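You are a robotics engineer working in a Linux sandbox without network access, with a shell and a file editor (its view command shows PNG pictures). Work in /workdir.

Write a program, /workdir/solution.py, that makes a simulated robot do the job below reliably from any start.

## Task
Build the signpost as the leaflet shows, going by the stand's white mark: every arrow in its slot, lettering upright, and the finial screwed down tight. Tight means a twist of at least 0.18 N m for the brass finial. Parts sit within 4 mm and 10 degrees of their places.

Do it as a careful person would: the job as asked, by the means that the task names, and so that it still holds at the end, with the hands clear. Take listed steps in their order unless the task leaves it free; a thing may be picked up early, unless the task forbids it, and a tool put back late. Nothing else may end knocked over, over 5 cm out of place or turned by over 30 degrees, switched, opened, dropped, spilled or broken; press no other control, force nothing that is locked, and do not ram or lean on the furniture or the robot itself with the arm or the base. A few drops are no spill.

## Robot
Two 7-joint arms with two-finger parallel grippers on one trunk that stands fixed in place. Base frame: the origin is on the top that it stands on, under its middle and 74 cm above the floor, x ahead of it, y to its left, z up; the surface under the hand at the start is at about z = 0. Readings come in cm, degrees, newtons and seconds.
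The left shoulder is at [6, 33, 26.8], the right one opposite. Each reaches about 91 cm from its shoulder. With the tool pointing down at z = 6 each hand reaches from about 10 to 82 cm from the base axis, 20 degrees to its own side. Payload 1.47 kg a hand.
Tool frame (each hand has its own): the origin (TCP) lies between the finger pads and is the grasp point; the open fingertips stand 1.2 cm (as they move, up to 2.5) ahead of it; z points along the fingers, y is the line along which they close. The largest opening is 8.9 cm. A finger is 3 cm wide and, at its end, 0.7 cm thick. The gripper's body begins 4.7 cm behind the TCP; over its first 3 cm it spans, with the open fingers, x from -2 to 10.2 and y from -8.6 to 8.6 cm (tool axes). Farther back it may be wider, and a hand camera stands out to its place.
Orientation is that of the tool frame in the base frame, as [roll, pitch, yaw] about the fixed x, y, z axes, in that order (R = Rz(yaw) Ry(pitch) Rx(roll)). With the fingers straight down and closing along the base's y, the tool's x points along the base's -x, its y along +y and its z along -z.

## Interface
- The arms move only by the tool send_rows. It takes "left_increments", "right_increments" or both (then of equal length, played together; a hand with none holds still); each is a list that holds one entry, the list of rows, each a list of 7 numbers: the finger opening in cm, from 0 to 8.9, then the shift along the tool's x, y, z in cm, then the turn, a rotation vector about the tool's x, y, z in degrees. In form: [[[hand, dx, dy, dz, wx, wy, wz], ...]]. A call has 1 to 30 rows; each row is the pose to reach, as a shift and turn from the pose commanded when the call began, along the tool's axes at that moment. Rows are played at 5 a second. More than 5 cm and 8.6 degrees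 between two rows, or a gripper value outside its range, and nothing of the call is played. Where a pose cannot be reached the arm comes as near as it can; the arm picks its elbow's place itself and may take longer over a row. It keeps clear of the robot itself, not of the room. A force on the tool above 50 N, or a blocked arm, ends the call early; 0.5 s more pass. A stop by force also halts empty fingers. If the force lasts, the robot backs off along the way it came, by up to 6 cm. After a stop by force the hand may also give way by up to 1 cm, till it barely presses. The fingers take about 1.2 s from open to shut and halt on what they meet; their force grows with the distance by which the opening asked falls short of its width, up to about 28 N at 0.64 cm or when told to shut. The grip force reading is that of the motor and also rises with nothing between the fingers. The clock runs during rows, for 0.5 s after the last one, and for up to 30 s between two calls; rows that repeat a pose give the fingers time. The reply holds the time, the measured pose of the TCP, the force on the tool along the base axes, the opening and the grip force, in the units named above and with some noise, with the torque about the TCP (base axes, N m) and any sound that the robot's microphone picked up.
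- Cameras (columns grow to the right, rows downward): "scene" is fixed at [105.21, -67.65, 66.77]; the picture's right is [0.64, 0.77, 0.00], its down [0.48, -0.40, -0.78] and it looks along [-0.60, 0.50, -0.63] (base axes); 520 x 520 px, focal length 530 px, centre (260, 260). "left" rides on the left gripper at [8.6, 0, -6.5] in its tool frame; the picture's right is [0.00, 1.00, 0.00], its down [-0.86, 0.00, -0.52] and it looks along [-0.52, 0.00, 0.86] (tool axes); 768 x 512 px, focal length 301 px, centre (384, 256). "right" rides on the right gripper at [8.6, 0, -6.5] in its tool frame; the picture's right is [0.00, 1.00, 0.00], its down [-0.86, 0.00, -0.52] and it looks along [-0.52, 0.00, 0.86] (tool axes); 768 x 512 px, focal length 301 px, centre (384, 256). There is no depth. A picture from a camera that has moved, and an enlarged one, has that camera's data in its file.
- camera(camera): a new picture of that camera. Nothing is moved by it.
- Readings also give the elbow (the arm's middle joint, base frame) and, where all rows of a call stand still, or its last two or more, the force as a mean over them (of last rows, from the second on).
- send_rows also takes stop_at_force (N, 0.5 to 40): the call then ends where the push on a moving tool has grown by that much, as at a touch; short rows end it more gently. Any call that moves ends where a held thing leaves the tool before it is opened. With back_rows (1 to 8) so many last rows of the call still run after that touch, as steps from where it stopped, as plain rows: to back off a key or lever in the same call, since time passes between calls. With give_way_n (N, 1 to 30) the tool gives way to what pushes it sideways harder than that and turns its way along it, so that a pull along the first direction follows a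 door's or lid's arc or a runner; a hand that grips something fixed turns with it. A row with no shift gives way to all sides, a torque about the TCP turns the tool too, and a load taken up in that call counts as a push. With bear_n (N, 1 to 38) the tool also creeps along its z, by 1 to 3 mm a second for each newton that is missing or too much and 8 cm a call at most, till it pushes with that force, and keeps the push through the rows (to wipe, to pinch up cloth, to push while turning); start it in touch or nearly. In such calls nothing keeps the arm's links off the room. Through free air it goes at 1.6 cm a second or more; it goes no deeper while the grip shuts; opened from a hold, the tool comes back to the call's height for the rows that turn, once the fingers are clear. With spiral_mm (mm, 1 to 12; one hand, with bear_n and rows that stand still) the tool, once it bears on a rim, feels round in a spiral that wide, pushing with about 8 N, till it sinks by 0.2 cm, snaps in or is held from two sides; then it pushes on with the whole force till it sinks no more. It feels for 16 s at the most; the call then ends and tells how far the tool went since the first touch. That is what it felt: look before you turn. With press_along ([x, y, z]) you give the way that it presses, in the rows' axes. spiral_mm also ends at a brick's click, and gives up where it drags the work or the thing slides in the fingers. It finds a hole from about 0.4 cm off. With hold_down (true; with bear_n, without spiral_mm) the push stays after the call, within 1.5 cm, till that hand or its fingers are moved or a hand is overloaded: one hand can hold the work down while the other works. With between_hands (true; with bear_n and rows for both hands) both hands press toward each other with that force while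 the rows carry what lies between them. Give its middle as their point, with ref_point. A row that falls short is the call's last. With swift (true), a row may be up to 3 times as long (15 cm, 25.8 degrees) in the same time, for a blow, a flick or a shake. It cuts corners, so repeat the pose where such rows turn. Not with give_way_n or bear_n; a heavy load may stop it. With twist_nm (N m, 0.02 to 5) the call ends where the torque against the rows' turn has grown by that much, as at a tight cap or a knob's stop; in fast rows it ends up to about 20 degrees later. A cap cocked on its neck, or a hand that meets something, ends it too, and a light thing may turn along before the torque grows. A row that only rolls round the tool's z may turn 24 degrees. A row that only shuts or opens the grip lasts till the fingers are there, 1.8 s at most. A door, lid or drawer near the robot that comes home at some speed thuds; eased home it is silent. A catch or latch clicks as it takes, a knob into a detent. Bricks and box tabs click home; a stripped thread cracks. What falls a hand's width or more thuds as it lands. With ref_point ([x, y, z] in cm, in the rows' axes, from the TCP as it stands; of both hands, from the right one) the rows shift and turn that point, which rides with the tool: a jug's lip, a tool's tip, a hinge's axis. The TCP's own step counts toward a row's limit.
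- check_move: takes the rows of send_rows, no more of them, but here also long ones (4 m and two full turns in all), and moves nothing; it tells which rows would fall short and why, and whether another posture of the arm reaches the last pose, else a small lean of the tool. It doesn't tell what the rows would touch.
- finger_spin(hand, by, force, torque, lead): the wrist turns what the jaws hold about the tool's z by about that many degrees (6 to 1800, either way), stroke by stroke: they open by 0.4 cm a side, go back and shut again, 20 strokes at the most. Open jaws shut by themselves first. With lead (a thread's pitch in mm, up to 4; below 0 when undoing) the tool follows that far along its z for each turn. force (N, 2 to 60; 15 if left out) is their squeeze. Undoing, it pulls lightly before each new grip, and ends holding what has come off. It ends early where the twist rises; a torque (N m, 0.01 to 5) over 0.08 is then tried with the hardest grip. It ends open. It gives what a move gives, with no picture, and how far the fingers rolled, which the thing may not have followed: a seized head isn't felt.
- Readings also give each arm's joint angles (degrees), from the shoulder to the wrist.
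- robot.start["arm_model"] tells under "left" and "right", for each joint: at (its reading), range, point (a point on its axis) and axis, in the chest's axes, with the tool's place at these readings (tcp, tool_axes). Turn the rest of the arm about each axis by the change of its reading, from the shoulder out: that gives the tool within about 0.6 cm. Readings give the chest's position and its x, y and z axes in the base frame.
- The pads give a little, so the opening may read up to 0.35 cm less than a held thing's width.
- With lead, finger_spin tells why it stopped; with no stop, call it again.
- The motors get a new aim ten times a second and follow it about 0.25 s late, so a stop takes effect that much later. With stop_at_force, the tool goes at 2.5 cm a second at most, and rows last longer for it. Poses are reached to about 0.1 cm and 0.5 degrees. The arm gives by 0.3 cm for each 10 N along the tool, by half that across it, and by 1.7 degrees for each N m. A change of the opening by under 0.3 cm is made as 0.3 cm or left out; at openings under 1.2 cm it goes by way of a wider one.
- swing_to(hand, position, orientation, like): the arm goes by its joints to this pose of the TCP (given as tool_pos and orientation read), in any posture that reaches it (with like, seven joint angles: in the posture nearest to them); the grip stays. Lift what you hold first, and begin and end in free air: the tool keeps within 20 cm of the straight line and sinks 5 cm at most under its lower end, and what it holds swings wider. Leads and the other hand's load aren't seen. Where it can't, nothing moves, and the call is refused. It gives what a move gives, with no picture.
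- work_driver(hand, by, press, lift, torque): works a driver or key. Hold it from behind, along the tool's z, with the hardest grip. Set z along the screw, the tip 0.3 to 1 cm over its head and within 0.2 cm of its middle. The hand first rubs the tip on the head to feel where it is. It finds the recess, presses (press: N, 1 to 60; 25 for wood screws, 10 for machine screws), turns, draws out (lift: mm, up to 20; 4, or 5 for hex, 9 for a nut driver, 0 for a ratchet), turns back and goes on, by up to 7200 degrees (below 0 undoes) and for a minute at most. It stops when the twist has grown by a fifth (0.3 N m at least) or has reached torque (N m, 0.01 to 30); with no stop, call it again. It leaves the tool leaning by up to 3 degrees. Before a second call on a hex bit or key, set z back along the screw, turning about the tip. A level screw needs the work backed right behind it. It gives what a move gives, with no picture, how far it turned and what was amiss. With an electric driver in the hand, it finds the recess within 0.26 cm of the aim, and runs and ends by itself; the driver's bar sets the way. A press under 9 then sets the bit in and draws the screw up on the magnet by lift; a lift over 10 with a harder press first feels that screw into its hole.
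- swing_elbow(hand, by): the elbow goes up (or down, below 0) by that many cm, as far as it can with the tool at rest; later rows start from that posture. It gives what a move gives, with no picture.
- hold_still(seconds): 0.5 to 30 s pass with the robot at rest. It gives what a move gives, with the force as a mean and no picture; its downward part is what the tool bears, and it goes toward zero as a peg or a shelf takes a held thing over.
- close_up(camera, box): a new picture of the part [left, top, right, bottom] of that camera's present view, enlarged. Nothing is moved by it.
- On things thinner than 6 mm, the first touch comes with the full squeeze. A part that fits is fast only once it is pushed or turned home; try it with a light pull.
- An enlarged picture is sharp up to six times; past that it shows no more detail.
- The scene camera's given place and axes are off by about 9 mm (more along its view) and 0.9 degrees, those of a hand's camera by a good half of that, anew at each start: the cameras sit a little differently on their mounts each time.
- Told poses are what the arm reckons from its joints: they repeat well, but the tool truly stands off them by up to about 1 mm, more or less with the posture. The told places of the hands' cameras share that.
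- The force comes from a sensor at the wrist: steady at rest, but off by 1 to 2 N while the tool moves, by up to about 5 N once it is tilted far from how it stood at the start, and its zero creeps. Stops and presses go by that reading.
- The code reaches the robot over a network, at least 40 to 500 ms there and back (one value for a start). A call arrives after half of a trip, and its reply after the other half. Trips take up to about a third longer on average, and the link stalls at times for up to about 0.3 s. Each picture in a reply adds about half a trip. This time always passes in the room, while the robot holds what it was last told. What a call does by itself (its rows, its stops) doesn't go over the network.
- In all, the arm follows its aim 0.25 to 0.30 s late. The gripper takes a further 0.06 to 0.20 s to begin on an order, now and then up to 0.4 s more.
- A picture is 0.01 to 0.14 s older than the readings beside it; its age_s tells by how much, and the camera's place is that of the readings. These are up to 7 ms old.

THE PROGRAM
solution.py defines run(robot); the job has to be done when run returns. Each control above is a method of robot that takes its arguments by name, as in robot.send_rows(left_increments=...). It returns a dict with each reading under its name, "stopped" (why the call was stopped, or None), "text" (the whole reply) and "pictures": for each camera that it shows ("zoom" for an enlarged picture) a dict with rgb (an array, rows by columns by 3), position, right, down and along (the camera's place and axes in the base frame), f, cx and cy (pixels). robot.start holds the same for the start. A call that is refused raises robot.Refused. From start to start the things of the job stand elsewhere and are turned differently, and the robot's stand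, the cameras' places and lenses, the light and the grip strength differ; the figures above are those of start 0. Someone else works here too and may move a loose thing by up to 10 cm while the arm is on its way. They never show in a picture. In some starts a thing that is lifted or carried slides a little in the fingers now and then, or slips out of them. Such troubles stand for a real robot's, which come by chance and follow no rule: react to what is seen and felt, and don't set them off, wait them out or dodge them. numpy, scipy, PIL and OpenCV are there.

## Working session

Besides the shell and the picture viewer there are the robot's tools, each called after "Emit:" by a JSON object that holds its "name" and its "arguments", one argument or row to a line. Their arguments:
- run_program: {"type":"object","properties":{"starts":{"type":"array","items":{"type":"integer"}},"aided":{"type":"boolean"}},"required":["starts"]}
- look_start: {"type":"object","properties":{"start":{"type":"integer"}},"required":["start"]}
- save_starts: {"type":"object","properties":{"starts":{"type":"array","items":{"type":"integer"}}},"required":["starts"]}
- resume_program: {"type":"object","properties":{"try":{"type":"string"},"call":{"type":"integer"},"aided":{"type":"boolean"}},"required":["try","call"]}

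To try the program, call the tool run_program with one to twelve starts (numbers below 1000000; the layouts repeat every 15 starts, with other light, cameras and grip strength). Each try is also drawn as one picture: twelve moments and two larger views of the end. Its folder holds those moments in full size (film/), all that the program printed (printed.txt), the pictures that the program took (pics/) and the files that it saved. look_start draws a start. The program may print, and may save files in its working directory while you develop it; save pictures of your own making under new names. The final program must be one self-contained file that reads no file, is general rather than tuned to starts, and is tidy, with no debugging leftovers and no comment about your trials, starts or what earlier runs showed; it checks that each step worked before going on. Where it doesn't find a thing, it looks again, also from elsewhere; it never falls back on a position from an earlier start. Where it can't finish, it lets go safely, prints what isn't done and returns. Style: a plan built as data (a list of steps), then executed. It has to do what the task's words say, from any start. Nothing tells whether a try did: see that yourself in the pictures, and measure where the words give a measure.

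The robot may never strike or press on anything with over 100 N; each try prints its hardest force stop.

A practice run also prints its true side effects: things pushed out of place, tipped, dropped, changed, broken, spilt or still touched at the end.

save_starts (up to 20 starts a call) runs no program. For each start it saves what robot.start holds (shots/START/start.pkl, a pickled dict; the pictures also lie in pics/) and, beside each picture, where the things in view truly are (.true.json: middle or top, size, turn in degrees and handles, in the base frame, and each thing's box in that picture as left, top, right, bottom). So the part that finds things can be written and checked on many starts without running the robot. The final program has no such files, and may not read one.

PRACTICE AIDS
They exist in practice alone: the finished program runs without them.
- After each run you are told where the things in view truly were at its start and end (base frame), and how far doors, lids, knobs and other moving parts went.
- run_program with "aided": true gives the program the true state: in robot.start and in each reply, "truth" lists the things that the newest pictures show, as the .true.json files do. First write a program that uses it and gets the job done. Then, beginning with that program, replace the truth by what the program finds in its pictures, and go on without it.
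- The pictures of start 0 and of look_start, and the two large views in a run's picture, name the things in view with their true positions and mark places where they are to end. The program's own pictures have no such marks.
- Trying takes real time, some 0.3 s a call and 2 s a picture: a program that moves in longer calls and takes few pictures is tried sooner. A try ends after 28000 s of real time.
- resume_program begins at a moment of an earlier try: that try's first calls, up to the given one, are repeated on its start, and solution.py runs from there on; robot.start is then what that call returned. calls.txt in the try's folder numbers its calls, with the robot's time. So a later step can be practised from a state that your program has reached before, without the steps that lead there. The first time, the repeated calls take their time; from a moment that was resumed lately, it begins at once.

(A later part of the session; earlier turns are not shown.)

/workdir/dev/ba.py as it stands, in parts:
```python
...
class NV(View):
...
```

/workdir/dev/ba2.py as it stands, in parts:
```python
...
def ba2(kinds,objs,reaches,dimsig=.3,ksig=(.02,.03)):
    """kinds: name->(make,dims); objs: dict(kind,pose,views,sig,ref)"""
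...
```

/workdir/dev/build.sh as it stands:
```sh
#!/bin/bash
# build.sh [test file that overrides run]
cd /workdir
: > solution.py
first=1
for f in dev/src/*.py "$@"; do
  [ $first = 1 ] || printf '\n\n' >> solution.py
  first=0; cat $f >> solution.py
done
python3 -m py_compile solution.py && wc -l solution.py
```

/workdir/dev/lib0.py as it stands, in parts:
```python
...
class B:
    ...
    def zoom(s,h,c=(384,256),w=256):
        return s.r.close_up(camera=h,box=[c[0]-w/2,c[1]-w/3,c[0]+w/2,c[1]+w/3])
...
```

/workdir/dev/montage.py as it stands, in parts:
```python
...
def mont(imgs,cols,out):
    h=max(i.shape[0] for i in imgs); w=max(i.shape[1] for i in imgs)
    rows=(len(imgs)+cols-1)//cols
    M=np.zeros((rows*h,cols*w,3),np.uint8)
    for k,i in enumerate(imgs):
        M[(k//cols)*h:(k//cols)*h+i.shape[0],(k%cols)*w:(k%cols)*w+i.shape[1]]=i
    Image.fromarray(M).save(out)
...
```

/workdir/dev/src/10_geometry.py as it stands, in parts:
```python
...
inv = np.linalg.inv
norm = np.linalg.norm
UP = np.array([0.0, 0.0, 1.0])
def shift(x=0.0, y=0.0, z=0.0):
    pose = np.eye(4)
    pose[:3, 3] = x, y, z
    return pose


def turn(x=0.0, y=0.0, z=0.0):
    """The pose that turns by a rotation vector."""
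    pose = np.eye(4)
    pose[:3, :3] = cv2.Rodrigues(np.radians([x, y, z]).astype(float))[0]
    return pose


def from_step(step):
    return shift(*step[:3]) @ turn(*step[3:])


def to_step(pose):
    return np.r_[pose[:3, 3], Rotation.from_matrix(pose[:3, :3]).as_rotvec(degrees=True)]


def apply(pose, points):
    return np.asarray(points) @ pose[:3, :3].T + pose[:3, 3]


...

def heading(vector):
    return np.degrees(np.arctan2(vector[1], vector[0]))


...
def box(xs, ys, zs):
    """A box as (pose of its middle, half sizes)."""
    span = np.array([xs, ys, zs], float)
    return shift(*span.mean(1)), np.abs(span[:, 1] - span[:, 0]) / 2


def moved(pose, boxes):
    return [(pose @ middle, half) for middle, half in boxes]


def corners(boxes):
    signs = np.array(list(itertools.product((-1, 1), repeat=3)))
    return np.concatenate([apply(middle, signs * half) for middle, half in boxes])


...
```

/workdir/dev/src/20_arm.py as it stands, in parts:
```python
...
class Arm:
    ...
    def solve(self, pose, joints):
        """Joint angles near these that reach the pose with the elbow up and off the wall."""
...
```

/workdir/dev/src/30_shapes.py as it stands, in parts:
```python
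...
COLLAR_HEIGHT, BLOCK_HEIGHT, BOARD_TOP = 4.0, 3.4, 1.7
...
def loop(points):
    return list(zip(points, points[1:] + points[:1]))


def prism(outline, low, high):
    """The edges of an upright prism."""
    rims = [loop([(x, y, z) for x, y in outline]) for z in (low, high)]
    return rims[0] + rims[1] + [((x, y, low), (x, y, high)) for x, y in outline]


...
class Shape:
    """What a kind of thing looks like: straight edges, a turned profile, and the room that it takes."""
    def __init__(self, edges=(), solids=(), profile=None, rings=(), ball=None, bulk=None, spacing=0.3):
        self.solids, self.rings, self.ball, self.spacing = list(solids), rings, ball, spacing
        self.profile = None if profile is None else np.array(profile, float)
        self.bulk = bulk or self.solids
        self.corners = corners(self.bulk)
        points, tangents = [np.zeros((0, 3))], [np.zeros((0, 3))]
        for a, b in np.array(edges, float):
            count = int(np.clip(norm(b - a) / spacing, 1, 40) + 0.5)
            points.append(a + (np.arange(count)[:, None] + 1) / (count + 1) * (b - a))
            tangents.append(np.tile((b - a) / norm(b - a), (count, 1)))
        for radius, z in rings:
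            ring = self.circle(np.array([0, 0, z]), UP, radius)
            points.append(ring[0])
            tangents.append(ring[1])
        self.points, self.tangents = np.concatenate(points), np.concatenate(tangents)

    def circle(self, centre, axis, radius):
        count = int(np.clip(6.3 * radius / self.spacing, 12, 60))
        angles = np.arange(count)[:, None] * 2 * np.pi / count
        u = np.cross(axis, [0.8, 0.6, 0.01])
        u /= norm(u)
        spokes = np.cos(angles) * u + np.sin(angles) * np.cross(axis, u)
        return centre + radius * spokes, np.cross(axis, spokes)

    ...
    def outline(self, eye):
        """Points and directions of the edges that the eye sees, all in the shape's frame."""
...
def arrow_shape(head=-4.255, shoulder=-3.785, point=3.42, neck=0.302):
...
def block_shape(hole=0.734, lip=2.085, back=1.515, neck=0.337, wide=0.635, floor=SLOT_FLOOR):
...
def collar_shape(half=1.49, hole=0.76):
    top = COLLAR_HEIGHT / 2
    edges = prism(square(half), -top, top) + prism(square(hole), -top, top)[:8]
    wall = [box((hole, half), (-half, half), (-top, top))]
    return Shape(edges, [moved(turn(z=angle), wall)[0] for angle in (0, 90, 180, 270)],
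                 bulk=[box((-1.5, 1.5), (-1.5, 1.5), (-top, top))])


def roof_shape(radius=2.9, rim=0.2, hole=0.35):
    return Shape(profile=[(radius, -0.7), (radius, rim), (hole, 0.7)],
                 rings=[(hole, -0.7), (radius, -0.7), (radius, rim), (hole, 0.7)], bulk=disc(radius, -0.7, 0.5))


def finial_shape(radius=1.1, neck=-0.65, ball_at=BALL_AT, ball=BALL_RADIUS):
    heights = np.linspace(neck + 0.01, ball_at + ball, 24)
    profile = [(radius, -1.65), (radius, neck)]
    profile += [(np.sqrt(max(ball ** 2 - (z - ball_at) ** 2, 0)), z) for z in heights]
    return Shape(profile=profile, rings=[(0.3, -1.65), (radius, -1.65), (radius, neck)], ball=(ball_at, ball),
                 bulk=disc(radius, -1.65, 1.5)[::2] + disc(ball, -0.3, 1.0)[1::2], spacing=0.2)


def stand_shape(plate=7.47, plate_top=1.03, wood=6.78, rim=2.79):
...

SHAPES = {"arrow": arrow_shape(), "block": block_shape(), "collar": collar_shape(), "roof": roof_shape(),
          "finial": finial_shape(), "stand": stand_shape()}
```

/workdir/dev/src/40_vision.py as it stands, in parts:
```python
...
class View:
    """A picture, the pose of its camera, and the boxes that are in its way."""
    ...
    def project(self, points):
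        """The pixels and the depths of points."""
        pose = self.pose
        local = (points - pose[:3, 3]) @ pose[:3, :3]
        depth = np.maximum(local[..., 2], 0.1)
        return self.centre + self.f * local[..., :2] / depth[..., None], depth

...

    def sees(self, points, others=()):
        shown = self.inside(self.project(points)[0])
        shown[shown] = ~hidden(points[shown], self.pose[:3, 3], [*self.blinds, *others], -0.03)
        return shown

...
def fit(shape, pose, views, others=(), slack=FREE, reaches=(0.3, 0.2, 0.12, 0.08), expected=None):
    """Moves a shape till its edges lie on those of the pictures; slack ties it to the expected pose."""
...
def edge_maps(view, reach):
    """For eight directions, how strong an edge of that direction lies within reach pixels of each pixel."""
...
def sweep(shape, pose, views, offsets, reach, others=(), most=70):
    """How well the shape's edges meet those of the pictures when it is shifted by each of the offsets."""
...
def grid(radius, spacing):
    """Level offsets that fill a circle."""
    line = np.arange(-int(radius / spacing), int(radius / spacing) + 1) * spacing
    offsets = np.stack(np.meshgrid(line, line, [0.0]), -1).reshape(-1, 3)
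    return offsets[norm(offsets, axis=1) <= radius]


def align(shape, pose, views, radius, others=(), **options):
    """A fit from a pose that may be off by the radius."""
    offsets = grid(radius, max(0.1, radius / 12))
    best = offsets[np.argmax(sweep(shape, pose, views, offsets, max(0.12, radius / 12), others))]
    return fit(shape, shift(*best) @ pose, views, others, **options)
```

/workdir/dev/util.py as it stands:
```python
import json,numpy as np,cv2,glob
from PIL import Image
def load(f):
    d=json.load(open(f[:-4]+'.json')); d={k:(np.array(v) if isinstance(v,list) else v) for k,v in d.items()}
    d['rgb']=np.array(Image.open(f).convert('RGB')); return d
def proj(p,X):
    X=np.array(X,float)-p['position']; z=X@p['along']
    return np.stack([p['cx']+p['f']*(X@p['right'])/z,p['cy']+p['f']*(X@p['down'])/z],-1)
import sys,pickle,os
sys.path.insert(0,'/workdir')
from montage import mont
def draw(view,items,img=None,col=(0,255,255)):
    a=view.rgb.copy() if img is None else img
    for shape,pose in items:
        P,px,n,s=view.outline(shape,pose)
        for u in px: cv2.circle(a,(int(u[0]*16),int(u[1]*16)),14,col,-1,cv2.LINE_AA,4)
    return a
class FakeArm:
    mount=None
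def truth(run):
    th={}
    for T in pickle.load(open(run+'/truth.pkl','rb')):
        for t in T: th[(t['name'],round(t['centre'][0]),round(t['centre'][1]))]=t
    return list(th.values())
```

View /workdir/dev/a.png

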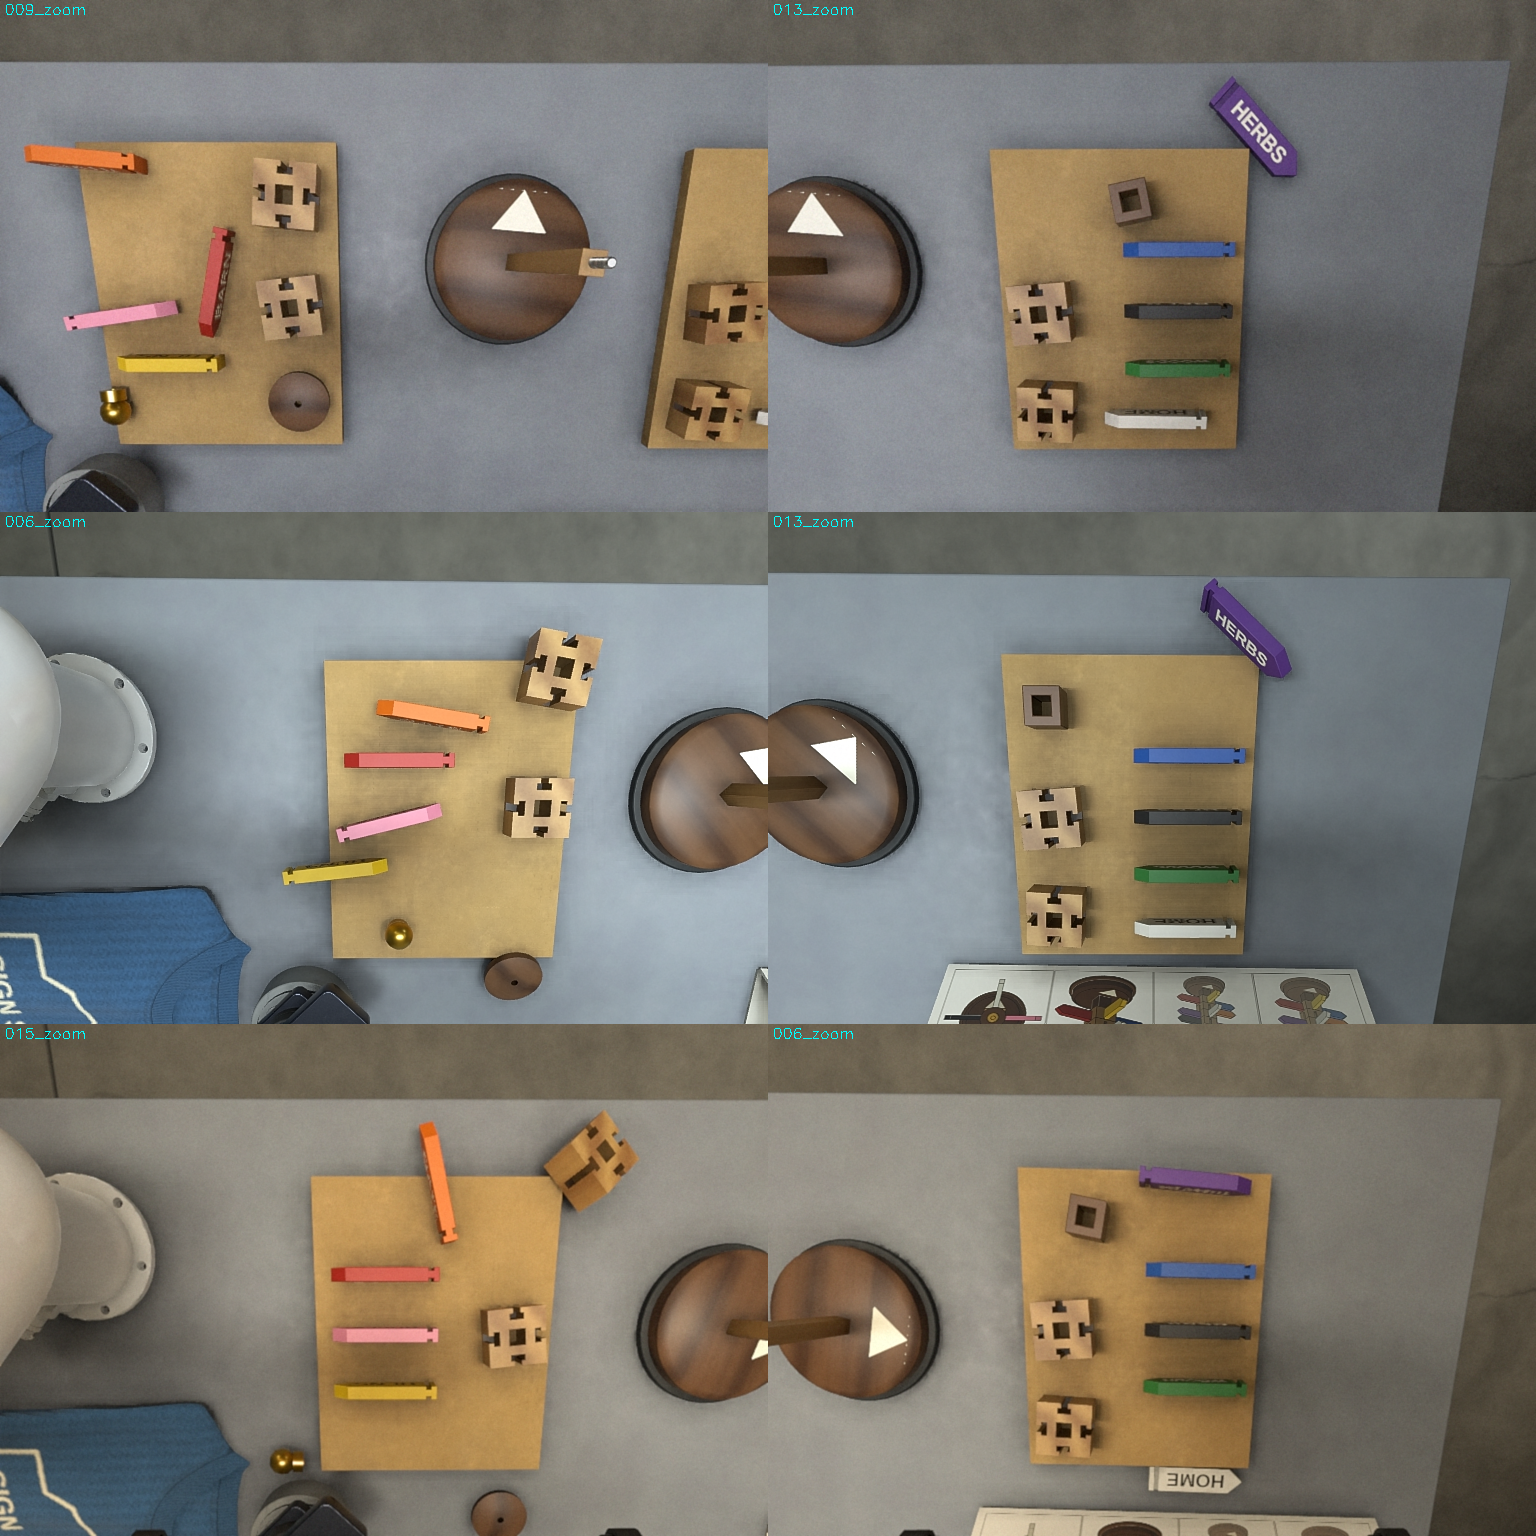

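```bash
cd /workdir && python3 - <<'EOF'
p='dev/src/10_geometry.py'; s=open(p).read()
s=s.replace('''def heading(vector):''','''def carry(pose):
    """The matrix that takes a small step from a pose's own axes to those that the pose is given in."""
    return np.transpose([to_step(pose @ from_step(1e-3 * unit) @ inv(pose)) for unit in np.eye(6)]) * 1e3


def heading(vector):''')
open(p,'w').write(s)
p='dev/src/30_shapes.py'; s=open(p).read()
i=s.index('SHAPES =')
s=s[:i]+'''def board_shape(length=13.5, width=10.75):
    rim = [(length, width), (-length, width), (-length, -width), (length, -width)]
    return Shape(prism(rim, 0, BOARD_TOP), [box((-length, length), (-width, width), (0, BOARD_TOP))], spacing=0.8)


def leaflet_shape(half=21.0, foot=9.65, ridge=26.5, margin=20.2, low=0.03, high=0.87):
    """A folded card whose printed side faces its x."""
    def at(y, up):
        return foot * (1 - up), y, ridge * up

    edges = loop([at(half, 0), at(half, 1), at(-half, 1), at(-half, 0)])
    edges += [(at(y, low), at(y, high)) for y in np.linspace(-margin, margin, 5)]
    edges += [(at(-margin, up), at(margin, up)) for up in np.linspace(low, high, 3)]
    lean, length = np.degrees(np.arctan2(foot, ridge)), np.hypot(foot, ridge)
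    sheet = moved(shift(foot) @ turn(y=-lean), [box((-1.5, -0.1), (-half, half), (0, length))])
    return Shape(edges, sheet, bulk=sheet + moved(turn(z=180), sheet), spacing=1.5)


SHAPES = {"arrow": arrow_shape(), "block": block_shape(), "collar": collar_shape(), "roof": roof_shape(),
          "finial": finial_shape(), "stand": stand_shape(), "board": board_shape(), "leaflet": leaflet_shape()}
'''
open(p,'w').write(s)
EOF
cat > dev/src/45_search.py <<'EOF'
# ---------------------------------------------------------------- finding things in pictures

# How each kind can lie: its turn from upright, the turn about the vertical after which it looks the same,
# and the step in which that turn is tried.
LYING = {
    "stand": [(turn(), 360, 6)],
    "board": [(turn(), 180, 1.5)],
    "block": [(turn(), 90, 9), (turn(x=180), 90, 9), (turn(x=90), 360, 9)],
    "arrow": [(turn(), 360, 6), (turn(x=90), 360, 6)],
    "roof": [(turn(), 0, 20), (turn(x=180), 0, 20)],
    "collar": [(turn(), 90, 11.25), (turn(x=90), 180, 11.25)],
    "finial": [(turn(), 0, 20), (turn(x=100), 360, 15)],
}


def lowest(kind, pose):
    """The height of a thing's lowest point."""
    return apply(pose, SHAPES[kind].hull)[:, 2].min()


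def resting(kind, attitude, height=0.0):
    """The pose in which a thing with that attitude stands at that height."""
    return shift(z=height - lowest(kind, attitude)) @ attitude


def rests(kind, tipped):
    """Yields how a kind may rest, flat or tipped over a board's edge, with the turns to try."""
    for attitude, period, step in LYING[kind]:
        if not tipped:
            for height in (0.0,) if kind in ("stand", "board") else (0.0, BOARD_TOP):
                yield resting(kind, attitude, height), np.arange(0, period + 1e-6, step)[:-1] if period else [0]
            continue
        for tip in (22,) if kind != "arrow" else (12, 22):
            for way in np.arange(0, period or 1, 45):
                pose = resting(kind, turn(z=way) @ turn(y=tip) @ turn(z=-way) @ attitude)
                yield pose, np.arange(0, 360, step)


class EdgeSpace:
    """Where the views agree on level edges: a map over the table for each height and direction."""

    CELL, RISE, LEVELS, RIM = 0.25, 0.6, 13, 80

    def __init__(self, views, reach):
        self.frame = turn(z=heading(views[0].pose[:3, 0]))
        spots = apply(inv(self.frame), np.concatenate([view.footprint() for view in views]))
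        self.frame = self.frame @ shift(*spots.min(0)[:2] - self.RIM * self.CELL)
        size = tuple(np.ptp(spots, axis=0)[:2] // self.CELL + 2 * self.RIM)
        size = tuple(map(int, size))
        self.maps = np.zeros((self.LEVELS, 8, size[1], size[0]), np.float32)
        square = np.float32([[0, 0], [1, 0], [1, 1], [0, 1]])
        for level, maps in enumerate(self.maps):
            seen = np.full(size[::-1], 0.5, np.float32)
            for view in views:
                middle = apply(inv(self.frame), view.footprint().mean(0)) * [1, 1, 0] + level * self.RISE * UP
                pixels, depth = view.project(apply(self.frame, middle + np.c_[5 * square, np.zeros(4)]))
                warp = cv2.getPerspectiveTransform(np.float32(pixels), np.float32(middle[:2] + 5 * square) / self.CELL)
                edges = edge_maps(view, reach * view.f / depth[0])
                for way, angle in enumerate(np.arange(8) * np.pi / 8):
                    run = np.cos(angle) * (pixels[1] - pixels[0]) + np.sin(angle) * (pixels[3] - pixels[0])
                    maps[way] += cv2.warpPerspective(edges[round(heading(run) / 22.5 + 4) % 8], warp, size)
                seen += cv2.warpPerspective(np.ones_like(edges[0]), warp, size)
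            maps /= np.maximum(seen, 2.0)

    def erase(self, kind, pose):
        """Takes a thing that has been found off the maps."""
        cells = apply(inv(self.frame) @ pose, SHAPES[kind].hull)[:, :2] / self.CELL
        mask = np.zeros(self.maps.shape[2:], np.uint8)
        hull = cv2.convexHull(np.int32(np.round(cells)))
        if kind != "board":
            cv2.fillConvexPoly(mask, hull, 1)
        cv2.polylines(mask, [hull], True, 1, 2)
        self.maps[slice(0, 4) if kind == "board" else slice(None), :, mask > 0] *= 0.2

    def peaks(self, kind, tipped, count):
        """The poses at which a kind's outline meets the edges best."""
        rim, (rows, columns) = self.RIM, np.array(self.maps.shape[2:]) - 2 * self.RIM
        best, which, poses = np.zeros((rows, columns), np.float32), np.zeros((rows, columns), np.int32), []
        for rest, yaws in rests(kind, tipped):
            points, tangents = SHAPES[kind].outline(apply(inv(rest), 300 * UP))
            points, tangents = apply(rest, points), tangents @ rest[:3, :3].T
            keep = np.flatnonzero((abs(tangents[:, 2]) < 0.8) & (points[:, 2] < (self.LEVELS - 0.5) * self.RISE))
            keep = keep[np.linspace(0, len(keep) - 1, min(len(keep), 64)).astype(int)]
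            for yaw in yaws:
                cells = np.round(apply(turn(z=yaw), points[keep]) / [self.CELL, self.CELL, self.RISE]).astype(int)
                ways = np.round((heading(tangents[keep].T) + yaw) / 22.5).astype(int) % 8
                score = np.zeros_like(best)
                for (x, y, level), way in zip(cells + [rim, rim, 0], ways):
                    score += self.maps[level, way, y:y + rows, x:x + columns]
                score /= len(keep)
                which[score > best] = len(poses)
                np.maximum(best, score, out=best)
                poses.append(turn(z=yaw) @ rest)
        for _ in range(count):
            y, x = np.unravel_index(np.argmax(best), best.shape)
            yield self.frame @ shift((x + rim) * self.CELL, (y + rim) * self.CELL) @ poses[which[y, x]], best[y, x]
            cv2.circle(best, (int(x), int(y)), 20 if kind in ("stand", "board") else 7, 0, -1)


def calibrate(arm, views, stand, others=()):
    """Finds from views of the stand how the hand's camera sits on its mount.

    Returns the stand's pose, or None if the views don't agree.
    """
    arm.mount = np.eye(4)
    for radius in (2.2, 0.6, 0.2):
        weight = np.diag(1 / np.square([0.7] * 6 + [9, 9, 0.07, 0.04, 0.04, 9]))
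        tilt = to_step(inv(shift(*stand[:2, 3]) @ turn(z=heading(stand[:3, 0]))) @ stand)
        wanted, sightings = -weight @ np.r_[to_step(arm.mount), tilt], []
        for view in views:
            found = align(SHAPES["stand"], stand, [view], radius, others, slack=(2, 2, 1.5, 1, 1, 3))
            if found.score > 0.4:
                swing = carry(inv(stand) @ view.pose)
                trust = inv(inv(found.weight) + swing * np.repeat([0.03, 0.04], 3) ** 2 @ swing.T)
                slopes, offset = np.c_[-swing, np.eye(6)], to_step(inv(stand) @ found.pose)
                weight, wanted = weight + slopes.T @ trust @ slopes, wanted + slopes.T @ trust @ offset
                sightings.append((slopes, offset, trust))
        step = np.linalg.solve(weight, wanted)
        arm.mount, stand = arm.mount @ from_step(step[:6]), stand @ from_step(step[6:])
    misses = [(slopes @ step - offset) @ trust @ (slopes @ step - offset) for slopes, offset, trust in sightings]
    if len(sightings) >= max(4, len(views) - 1) and max(misses) < 60:
        return stand
    arm.mount = None
    return None
EOF
python3 - <<'EOF'
p='/workdir/dev/src/40_vision.py'; s=open(p).read()
s=s.replace('''    def sees(self, points, others=()):''','''    def footprint(self):
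        """The picture's corners on the table."""
        pixels = np.array([[0, 0], [1, 0], [1, 1], [0, 1]]) * self.size
        rays = np.c_[(pixels - self.centre) / self.f, np.ones(4)] @ self.pose[:3, :3].T
        rays /= norm(rays, axis=1, keepdims=True)
        return self.pose[:3, 3] + rays * self.pose[2, 3] / np.maximum(-rays[:, 2:], 0.6)

    def sees(self, points, others=()):''')
open(p,'w').write(s)
p='/workdir/dev/src/30_shapes.py'; s=open(p).read()
s=s.replace('''        self.corners = corners(self.bulk)
''','''        self.hull = corners(self.bulk)
        if profile is not None:
            self.hull = np.concatenate([self.circle(z * UP, UP, radius)[0] for radius, z in profile])
''')
open(p,'w').write(s)
EOF
cat >> dev/util.py <<'EOF'
RUNS=[f'runs/008_start{s}' for s in range(8)]+[f'runs/010_start{s}' for s in range(23,30)]
def survey_files(run):
    F=sorted(glob.glob(run+'/pics/*zoom.png')); return F[:4],F[-5:],(F[4] if len(F)>9 else None)
EOF
cat > dev/e6.py <<'EOF'
from ba2 import *
import time
out={}
for run in RUNS:
    A,B,_=survey_files(run); arm=FakeArm(); t0=time.time()
    sv=[View(load(f),arm) for f in A]; cv=[View(load(f),arm) for f in B]
    t=[t for t in truth(run) if 'stand' in t['name']][-1]; S=shift(*t['centre'][:2])@turn(z=t['yaw']-90)
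    sp=EdgeSpace(sv,.45); t1=time.time()
    pk=list(sp.peaks('stand',False,2)); t2=time.time()
    st=calibrate(arm,cv,pk[0][0]); t3=time.time()
    print(run,[round(float(p[1]),2) for p in pk],to_step(inv(S)@pk[0][0]).round(1)[[0,1,5]],None if st is None else (to_step(inv(S)@st).round(2),to_step(arm.mount).round(2)),np.diff([t0,t1,t2,t3]).round(1))
    out[run]=(arm.mount,st)
pickle.dump(out,open('dev/cal.pkl','wb'))
EOF
dev/build.sh && python3 dev/e6.py
```

```text
774 solution.py
runs/008_start0 [0.5, 0.18] [-0.  -0.5  1.2] (array([ 0.05,  0.09,  0.04, -0.01, -0.08,  0.27]), array([-0.2 ,  0.26,  0.88, -0.01,  0.22,  0.13])) [1.3 0.1 0.8]
runs/008_start1 [0.52, 0.16] [-0.  -0.2 -1.2] (array([ 0.02,  0.02,  0.03, -0.03, -0.01,  0.33]), array([ 0.19, -0.25,  0.23,  0.09, -0.3 ,  0.43])) [1.  0.1 0.7]
runs/008_start2 [0.47, 0.19] [-0.5  0.1  1.2] (array([-0.06,  0.06,  0.01,  0.01,  0.09, -0.01]), array([-0.17,  0.27, -0.58,  0.19,  0.53, -0.01])) [1.1 0.1 0.7]
runs/008_start3 [0.53, 0.17] [ 0.1 -0.3  3.2] (array([ 0.05,  0.02, -0.01,  0.03, -0.  , -0.28]), array([ 0.06,  0.04, -0.07, -0.1 , -0.26, -0.01])) [1.  0.1 0.8]
runs/008_start4 [0.42, 0.17] [ 0.5  0.4 -0.9] (array([ 0.1 ,  0.04,  0.04,  0.04, -0.07, -0.22]), array([ 0.18,  0.01, -1.24, -0.23,  0.55, -0.48])) [1.  0.1 0.7]
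runs/008_start5 [0.53, 0.17] [ 0.2 -0.4 -1.1] (array([ 0.1 ,  0.07,  0.02,  0.07, -0.03,  0.41]), array([ 0.29,  0.23,  0.07, -0.21, -0.19,  0.15])) [1.1 0.1 0.7]
runs/008_start6 [0.52, 0.2] [ 0.6 -0.6  3.8] (array([ 0.05, -0.04,  0.03,  0.01, -0.03,  0.31]), array([-0.19,  0.15,  0.17,  0.67, -0.46,  0.18])) [1.1 0.1 0.8]
runs/008_start7 [0.52, 0.18] [-0.4  0.4 -0.1] (array([ 0.01, -0.02,  0.01,  0.03,  0.06, -0.33]), array([-0.13,  0.49,  0.4 ,  0.54, -0.46,  0.28])) [1.  0.1 0.8]
runs/010_start23 [0.52, 0.19] [ 0.9 -0.4  0. ] (array([ 0.09,  0.05,  0.05,  0.03, -0.01, -0.42]), array([ 0.36,  0.24,  0.92, -0.52, -0.25,  0.05])) [1.1 0.1 0.7]
runs/010_start24 [0.51, 0.19] [-0.1  0.1 -1.9] (array([ 0.05, -0.03,  0.01,  0.02,  0.03,  0.33]), array([ 0.16, -0.13, -0.11, -0.17, -0.32, -0.07])) [1.1 0.1 0.8]
runs/010_start25 [0.55, 0.19] [ 0.1 -0.   2.2] (array([-0.06, -0.05,  0.02, -0.03,  0.08, -0.26]), array([-0.45,  0.05,  0.06, -0.17,  0.57, -0.14])) [1.1 0.1 0.8]
runs/010_start26 [0.54, 0.18] [ 0.2  0.4 -0.7] (array([-0.03,  0.01,  0.  ,  0.01,  0.03,  0.51]), array([-0.14,  0.11,  0.43,  0.09,  0.29,  0.22])) [1.1 0.1 0.8]
runs/010_start27 [0.54, 0.17] [ 0.7  0.1 -0.1] (array([-0.06,  0.03, -0.01, -0.01,  0.03,  0.16]), array([-0.25,  0.51, -0.15, -0.35, -0.09,  0.06])) [1.1 0.1 0.7]
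runs/010_start28 [0.48, 0.18] [-0.1 -0.2  3.1] (array([ 0.04,  0.02,  0.03, -0.02, -0.03,  0.43]), array([-0.19,  0.37, -0.75,  0.1 ,  0.51, -0.02])) [1.1 0.1 0.8]
runs/010_start29 [0.48, 0.18] [ 0.2  1.2 -3.1] (array([ 0.02,  0.01, -0.  ,  0.04,  0.01,  0.36]), array([-0.65, -0.08, -0.8 ,  0.18, -0.31, -0.08])) [1.  0.1 0.7]
```

```bash
cd /workdir && cat > dev/e7.py <<'EOF'
from ba2 import *
cal=pickle.load(open('dev/cal.pkl','rb')); objs=[]; ims=[]
for run in RUNS[8:]:
    A,B,Lf=survey_files(run); arm=FakeArm(); arm.mount=cal[run][0]
    sv=[NV(load(f),arm) for f in A]; sp=EdgeSpace(sv,.5)
    for pose,sc in sp.peaks('board',False,2):
        r=fit(SHAPES['board'],pose,sv,slack=(2,2,.05,.05,.05,3),reaches=(1.5,1,.6,.4))
        print(run,round(sc,2),round(r.score,2),r.pose[:3,3].round(1),round(heading(r.pose[:3,0])))
        objs.append(dict(kind='board',pose=r.pose,ref=r.pose,views=sv,sig=(2,2,.05,.05,.05,3)))
    t=[t for t in truth(run) if 'leaflet' in t['name']][-1]; P=shift(*t['centre'][:2])@turn(z=t['yaw']-90); v=NV(load(Lf),arm)
    print(t['size'],t['yaw'])
    objs.append(dict(kind='leaflet',pose=P,ref=P,views=[v]+sv[2:],sig=(.05,.05,.05,.05,.05,.3)))
kinds=dict(board=(board_shape,dict(length=13.5,width=10.75)),leaflet=(leaflet_shape,dict(half=21.0, foot=9.65, ridge=26.5, margin=20.2, low=0.03, high=0.87)))
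ba2(kinds,objs,[1,1,.8,.6,.4,.4,.3,.2,.2],dimsig=1)
for o in objs[:6]: ims.append(draw(o['views'][0 if o['kind']=='leaflet' else 1 if o['pose'][0,3]<40 else 3],[(kinds[o['kind']][0](**kinds[o['kind']][1]),o['pose'])]))
mont([cv2.resize(a,None,fx=.7,fy=.7,interpolation=cv2.INTER_AREA) for a in ims],3,'dev/a.png')
EOF
python3 dev/e7.py
```

```text
runs/010_start23 0.55 0.72 [ 60.6 -32.2   0.1] 45
runs/010_start23 0.5 0.57 [23.4  4.9  0.1] 45
[42.0, 19.3, 26.5] 139.0
runs/010_start24 0.47 0.72 [ 60.7 -32.3   0. ] 45
runs/010_start24 0.43 0.61 [23.4  4.8  0. ] 45Traceback (most recent call last):
  File "/workdir/dev/e7.py", line 10, in <module>
    t=[t for t in truth(run) if 'leaflet' in t['name']][-1]; P=shift(*t['centre'][:2])@turn(z=t['yaw']-90); v=NV(load(Lf),arm)
      ~~~~~~~~~~~~~~~~~~~~~~~~~~~~~~~~~~~~~~~~~~~~~~~~~^^^^
IndexError: list index out of range
```

```bash
cd /workdir && cat >> dev/src/45_search.py <<'EOF'


def find_leaflet(view, others=()):
    """Looks for the leaflet, standing about in the middle of a view and facing it."""
    shape, along = SHAPES["leaflet"], view.pose[:3, 2]
    middle = view.pose[:3, 3] - along * (view.pose[2, 3] - 13) / along[2] - 13 * UP
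    offsets, best = grid(26, 0.8), (-1.0, None)
    for yaw in heading(-along) + np.arange(-36, 37, 3):
        pose = shift(*middle) @ turn(z=yaw)
        scores = sweep(shape, pose, [view], offsets, 0.7, others, most=140)
        best = max(best, (scores.max(), shift(*offsets[np.argmax(scores)]) @ pose), key=lambda entry: entry[0])
    return fit(shape, best[1], [view], others, slack=(2, 2, 0.1, 0.1, 0.1, 3), reaches=(0.8, 0.5, 0.3))
EOF
python3 - <<'EOF'
p='/workdir/dev/e7.py'; s=open(p).read()
i=s.index("    t=[t for"); j=s.index("kinds=dict")
s=s[:i]+'''    v=NV(load(Lf),arm); r=find_leaflet(v); print('leaflet',round(r.score,2),r.pose[:3,3].round(1),round(heading(r.pose[:3,0])),[(t['centre'],t['yaw']) for t in truth(run) if 'leaflet' in t['name']])
    objs.append(dict(kind='leaflet',pose=r.pose,ref=r.pose,views=[v]+sv[2:],sig=(.5,.5,.05,.05,.05,3)))
'''+s[j:]
open(p,'w').write(s)
EOF
dev/build.sh; python3 dev/e7.py
```

```text
786 solution.py
runs/010_start23 0.55 0.72 [ 60.6 -32.2   0.1] 45
runs/010_start23 0.5 0.57 [23.4  4.9  0.1] 45
leaflet 0.41 [ 39.2 -49.7  -0.1] 49 [([39.4, -49.6, 13.3], 139.0)]
runs/010_start24 0.47 0.72 [ 60.7 -32.3   0. ] 45
runs/010_start24 0.43 0.61 [23.4  4.8  0. ] 45
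leaflet 0.28 [ 39.  -53.3  -0.1] 35 []
runs/010_start25 0.51 0.62 [ 60.6 -32.4   0.1] 45
runs/010_start25 0.45 0.63 [23.9  4.2  0.1] 46
leaflet 0.46 [ 44.4 -51.7   0.1] 44 []
runs/010_start26 0.57 0.6 [ 59.9 -32.2   0.1] 45
runs/010_start26 0.51 0.68 [23.4  4.8  0.1] 45
leaflet 0.32 [ 35.1 -54.4  -0.1] 42 []
runs/010_start27 0.46 0.63 [23.4  4.8  0. ] 45
runs/010_start27 0.45 0.69 [ 60.6 -32.4   0. ] 43
leaflet 0.29 [ 42.  -55.5  -0.1] 43 []
runs/010_start28 0.47 0.74 [ 60.6 -32.3   0. ] 45
runs/010_start28 0.46 0.64 [23.4  4.8  0. ] 45
leaflet 0.38 [ 36.8 -51.3  -0.2] 38 []
runs/010_start29 0.47 0.72 [ 60.7 -32.4   0. ] 45
runs/010_start29 0.43 0.58 [23.5  4.8  0. ] 45
leaflet 0.48 [ 43.3 -55.6  -0.2] 42 []
1 {'board': np.float64(0.62), 'leaflet': np.float64(0.31)}
1 {'board': np.float64(0.65), 'leaflet': np.float64(0.32)}
0.8 {'board': np.float64(0.74), 'leaflet': np.float64(0.36)}
0.6 {'board': np.float64(0.76), 'leaflet': np.float64(0.41)}
0.4 {'board': np.float64(0.78), 'leaflet': np.float64(0.54)}
0.4 {'board': np.float64(0.81), 'leaflet': np.float64(0.61)}
0.3 {'board': np.float64(0.81), 'leaflet': np.float64(0.63)}
0.2 {'board': np.float64(0.81), 'leaflet': np.float64(0.63)}
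0.2 {'board': np.float64(0.81), 'leaflet': np.float64(0.63)}
board length=13.477±0.005, width=10.974±0.004
leaflet half=20.925±0.026, foot=11.191±0.056, ridge=25.114±0.057, margin=20.293±0.024, low=0.000±0.000, high=0.877±0.001
```

View /workdir/dev/a.png

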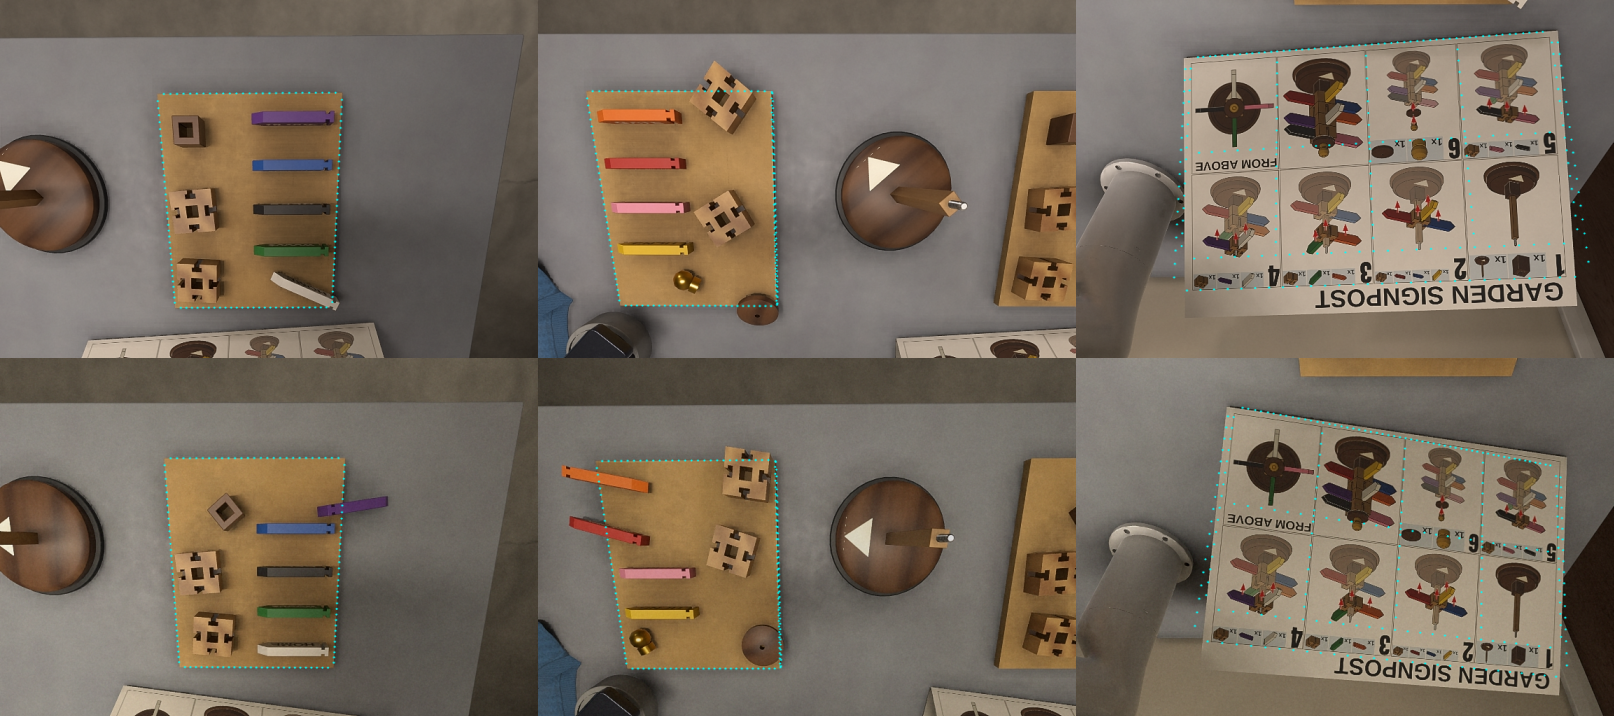

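```bash
cd /workdir && cat > dev/e8.py <<'EOF'
from ba2 import *
cal=pickle.load(open('dev/cal.pkl','rb'))
run='runs/010_start23'; A,B,Lf=survey_files(run); arm=FakeArm(); arm.mount=cal[run][0]; v=NV(load(Lf),arm)
P=shift(39.4,-49.6)@turn(z=49)
from scipy.optimize import least_squares
obs=np.array([[1558,31],[1577,305],[1185,317],[1184,58]],float); obs=(obs-[1076,0])/.7
def pts(x): return apply(P,[[x[0],-x[1],x[4]],[x[2],-x[1],x[3]],[x[2],x[1],x[3]],[x[0],x[1],x[4]]])
r=least_squares(lambda x:np.r_[(v.project(pts(x))[0]-obs).ravel(),30*(x[1]-21)],[9,21,-8,26,0]); print(r.x,r.fun.round(1))
EOF
python3 dev/e8.py
```

```text
[ 9.68771006 21.0001666  -5.27643667 26.52032368  0.61800509] [-0.4 -1.6  0.4 -0.4  0.5  0.4 -0.2  1.7  0. ]
```

```bash
cd /workdir && python3 - <<'EOF'
p='dev/src/30_shapes.py'; s=open(p).read()
i=s.index('def leaflet_shape'); j=s.index('SHAPES =')
s=s[:i]+'''def leaflet_shape(half=21.0, length=29.7, margin=20.3, low=0.7, high=26.0):
    """A sheet that leans back on a prop, its printed side toward its x."""
    sheet = shift(9.65, 0, 0.7) @ turn(y=-30)
    lines = loop([(0, half, 0), (0, half, length), (0, -half, length), (0, -half, 0)])
    lines += [((0, y, low), (0, y, high)) for y in np.linspace(-margin, margin, 5)]
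    lines += [((0, -margin, z), (0, margin, z)) for z in np.linspace(low, high, 3)]
    solids = moved(sheet, [box((-1.5, -0.1), (-half, half), (-0.7, length))])
    return Shape([apply(sheet, line) for line in lines], solids,
                 bulk=solids + [box((-9.7, -3), (-half, half), (0, 21))], spacing=1.2)


'''+s[j:]
s=s.replace('length=13.5, width=10.75','length=13.49, width=10.98')
open(p,'w').write(s)
s=open('dev/e7.py').read()
s=s.replace("dict(half=21.0, foot=9.65, ridge=26.5, margin=20.2, low=0.03, high=0.87)","dict(half=21.0, length=29.7, margin=20.3, low=.7, high=26.)").replace("print(run,round(sc,2)","0 and print(run,round(sc,2)")
open('dev/e7.py','w').write(s)
EOF
dev/build.sh; python3 dev/e7.py | grep -v "^[01]"
```

```text
784 solution.py
leaflet 0.49 [ 39.2 -49.7   0.1] 50 [([39.4, -49.6, 13.3], 139.0)]
leaflet 0.54 [ 39.8 -53.1   0.1] 36 []
leaflet 0.49 [ 44.5 -51.7   0.1] 43 []
leaflet 0.51 [ 35.7 -54.2   0.1] 43 []
leaflet 0.48 [ 42.7 -55.3   0.1] 45 []
leaflet 0.5 [ 37.3 -51.3  -0.2] 38 []
leaflet 0.4 [ 43.8 -55.3  -0.2] 43 []
board length=13.477±0.005, width=10.974±0.004
leaflet half=20.952±0.022, length=29.895±0.031, margin=20.107±0.021, low=0.757±0.008, high=26.167±0.029
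```

```bash
cd /workdir && sed -i 's/half=21.0, length=29.7, margin=20.3, low=0.7, high=26.0/half=21.0, length=29.9, margin=20.1, low=0.75, high=26.15/' dev/src/30_shapes.py && dev/build.sh && cat > dev/e9.py <<'EOF'
from ba2 import *
import time
cal=pickle.load(open('dev/cal.pkl','rb'))
NAME=dict(block='block',arrow='arrow',roof='roof',collar='collar',finial='finial')
for run in [RUNS[int(i)] for i in sys.argv[1:]]:
    A,B,Lf=survey_files(run); arm=FakeArm(); arm.mount=cal[run][0]; th=truth(run)
    sv=[View(load(f),arm) for f in A]; t0=time.time(); sp=EdgeSpace(sv,.3); sp.erase('stand',cal[run][1]); others=moved(cal[run][1],SHAPES['stand'].solids)
    for pose,sc in list(sp.peaks('board',False,2)):
        r=fit(SHAPES['board'],pose,sv,slack=(2,2,.05,.05,.05,3)); sp.erase('board',r.pose); others+=moved(r.pose,SHAPES['board'].solids)
    print(run)
    for kind,n in dict(block=4,arrow=9,roof=1,collar=1,finial=1).items():
        T=[t for t in th if kind in t['name']]; line=''; good=[]
        for tipped in (False,True):
            if len(good)>=n: break
            t1=time.time(); pk=list(sp.peaks(kind,tipped,n-len(good)+2)); line+=f' [{time.time()-t1:.1f}s]'
            for pose,sc in pk:
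                r=fit(SHAPES[kind],pose,sv,others,slack=(1,1,1,15,15,15),reaches=(.4,.3,.2,.12))
                t=min(T,key=lambda t:norm(t['centre']-r.pose[:3,3])); d=norm(t['centre']-r.pose[:3,3])
                ok=d<.3
                line+=f" {'' if ok else '!'}{sc:.2f}/{r.score:.2f}"+('' if ok or d>2 else f'(d{d:.1f})')
                if ok and kind=='arrow' and abs((heading(r.pose[:3,0])-t['yaw']+180)%360-180)>5: line+='Y'
                if ok and not any(t is g for g in good): good.append(t); sp.erase(kind,r.pose)
        print('  ',kind,line,'MISS' if len(good)<n else '')
    print('  ',round(time.time()-t0,1))
EOF
(python3 dev/e9.py 0 1 2 3 4 5 6 7 > /tmp/a.txt & python3 dev/e9.py 8 9 10 11 12 13 14 > /tmp/b.txt; wait); cat /tmp/a.txt /tmp/b.txt
```

```text
784 solution.py
runs/008_start0
   block  [0.2s] 0.39/0.69 0.39/0.63 !0.36/0.54 !0.35/0.35 0.35/0.84 0.34/0.78 
   arrow  [0.3s] 0.48/0.90 !0.45/0.65 0.44/0.80 0.43/0.75 0.43/0.70 0.42/0.90 0.41/0.81 !0.39/0.75(d1.2) !0.39/0.59 0.39/0.61 !0.38/0.43 [2.8s] !0.46/0.72(d1.3) !0.42/0.61(d1.3) !0.42/0.70(d1.2) !0.39/0.36 MISS
   roof  [0.0s] !0.46/0.70(d0.4) !0.17/0.38 !0.15/0.31 [0.1s] 0.39/0.74 !0.18/0.33 !0.18/0.30 
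   collar  [0.1s] 0.40/0.86 !0.25/0.26 !0.23/0.37 
runs/010_start23
   block  [0.2s] 0.41/0.81 !0.39/0.38 0.38/0.93 0.37/0.90 !0.36/0.61 !0.36/0.60 [0.8s] !0.37/0.38 !0.37/0.38 !0.36/0.36 MISS
   arrow  [0.3s] 0.48/0.84 !0.46/0.88(d1.2) 0.44/0.90 0.43/0.84 !0.43/0.63(d1.5) 0.41/0.89 !0.41/0.67(d1.9) !0.41/0.32 !0.41/0.47 !0.40/0.45 0.40/0.87 [3.1s] !0.54/0.87(d0.5) !0.47/0.34 0.47/0.80 !0.47/0.31 !0.47/0.71(d1.2) !0.46/0.31 MISS
   roof  [0.0s] !0.27/0.50(d0.4) !0.18/0.38 !0.17/0.55 [0.1s] !0.35/0.58(d0.3) !0.19/0.42 !0.19/0.54 MISS
   collar  [0.1s] 0.48/0.90 !0.30/0.39 !0.30/0.39 
   finial  [0.1s] !0.35/0.72(d0.4) !0.32/0.44 !0.30/0.41 [0.3s] !0.35/0.71(d0.5) !0.28/0.43 !0.28/0.40 MISS
   7.3
runs/010_start24
   block  [0.2s] 0.38/0.79 0.36/0.81 !0.36/0.61 0.36/0.82 !0.35/0.56 !0.35/0.58 [0.8s] !0.34/0.41 !0.33/0.53 !0.32/0.50 MISS
   arrow  [0.4s] 0.49/0.93 !0.43/0.74(d1.2) !0.43/0.61 0.41/0.81 !0.41/0.58(d1.7) 0.39/0.84 0.39/0.83 !0.39/0.59 !0.38/0.63 0.38/0.85 !0.37/0.64(d0.4) [2.9s] !0.50/0.82(d0.6) !0.41/0.57 !0.41/0.49 !0.41/0.37 !0.41/0.37 !0.40/0.66(d0.8) MISS
   roof  [0.0s] !0.48/0.82(d0.5) !0.18/0.42 !0.17/0.42 [0.1s] 0.41/0.88 !0.19/0.37 !0.19/0.38 
   collar  [0.1s] 0.42/0.86 !0.28/0.44 !0.27/0.54 Traceback (most recent call last):
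  File "/workdir/dev/e9.py", line 18, in <module>
    t=min(T,key=lambda t:norm(t['centre']-r.pose[:3,3])); d=norm(t['centre']-r.pose[:3,3])
ValueError: min() iterable argument is empty
Traceback (most recent call last):
  File "/workdir/dev/e9.py", line 18, in <module>
    t=min(T,key=lambda t:norm(t['centre']-r.pose[:3,3])); d=norm(t['centre']-r.pose[:3,3])
ValueError: min() iterable argument is empty
```

```bash
cd /workdir && cat > dev/e10.py <<'EOF'
from ba2 import *
cal=pickle.load(open('dev/cal.pkl','rb'))
run=RUNS[8]
A,B,Lf=survey_files(run); arm=FakeArm(); arm.mount=cal[run][0]; th=truth(run)
sv=[View(load(f),arm) for f in A]; sp=EdgeSpace(sv,.3); sp.erase('stand',cal[run][1])
for pose,sc in list(sp.peaks('board',False,2)):
    r=fit(SHAPES['board'],pose,sv,slack=(2,2,.05,.05,.05,3)); sp.erase('board',r.pose)
m=[np.clip(sp.maps[l].max(0)[::-1]*330,0,255).astype(np.uint8)[70:-70,200:-150] for l in (4,7,8)]
m=[cv2.resize(np.dstack([a]*3),None,fx=1.7,fy=1.7) for a in m]
ims=[]
for kind,n in (('block',6),('arrow',11)):
    pk=list(sp.peaks(kind,False,n)); 
    for p,s in pk: print(kind,p[:3,3].round(1),p[2,:3].round(1),round(float(s),2))
    ims+=[draw(v,[(SHAPES[kind],p) for p,s in pk]) for v in (sv[1],sv[3])]
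mont(m[:2]+ims,2,'dev/a.png')
EOF
python3 dev/e10.py
```

```text
block [ 55.8 -27.4   3.4] [ 0.  0. -1.] 0.41
block [ 61.6 -20.5   2.5] [0. 1. 0.] 0.39
block [36.1  9.7  3.4] [0. 0. 1.] 0.38
block [26.   0.7  3.4] [0. 0. 1.] 0.37
block [ 70.1 -30.8   4.2] [0. 1. 0.] 0.36
block [17.8  7.5  4.2] [0. 1. 0.] 0.36
arrow [23.9 12.1  3. ] [0. 0. 1.] 0.48
arrow [ 68.9 -32.7   1.3] [0. 0. 1.] 0.46
arrow [20.1  8.4  3. ] [0. 0. 1.] 0.44
arrow [ 64.3 -35.9   3. ] [0. 0. 1.] 0.43
arrow [ 67.5 -31.3   1.3] [0. 0. 1.] 0.43
arrow [ 58.3 -44.7   3. ] [0. 0. 1.] 0.41
arrow [18.7  9.4  1.3] [0. 0. 1.] 0.41
arrow [ 40.9 -37.6   1.3] [0. 0. 1.] 0.41
arrow [22.3 13.7  1.3] [0. 0. 1.] 0.41
arrow [ 42.7 -39.4   1.3] [0. 0. 1.] 0.4
arrow [16.4  4.6  3. ] [0. 0. 1.] 0.4
```

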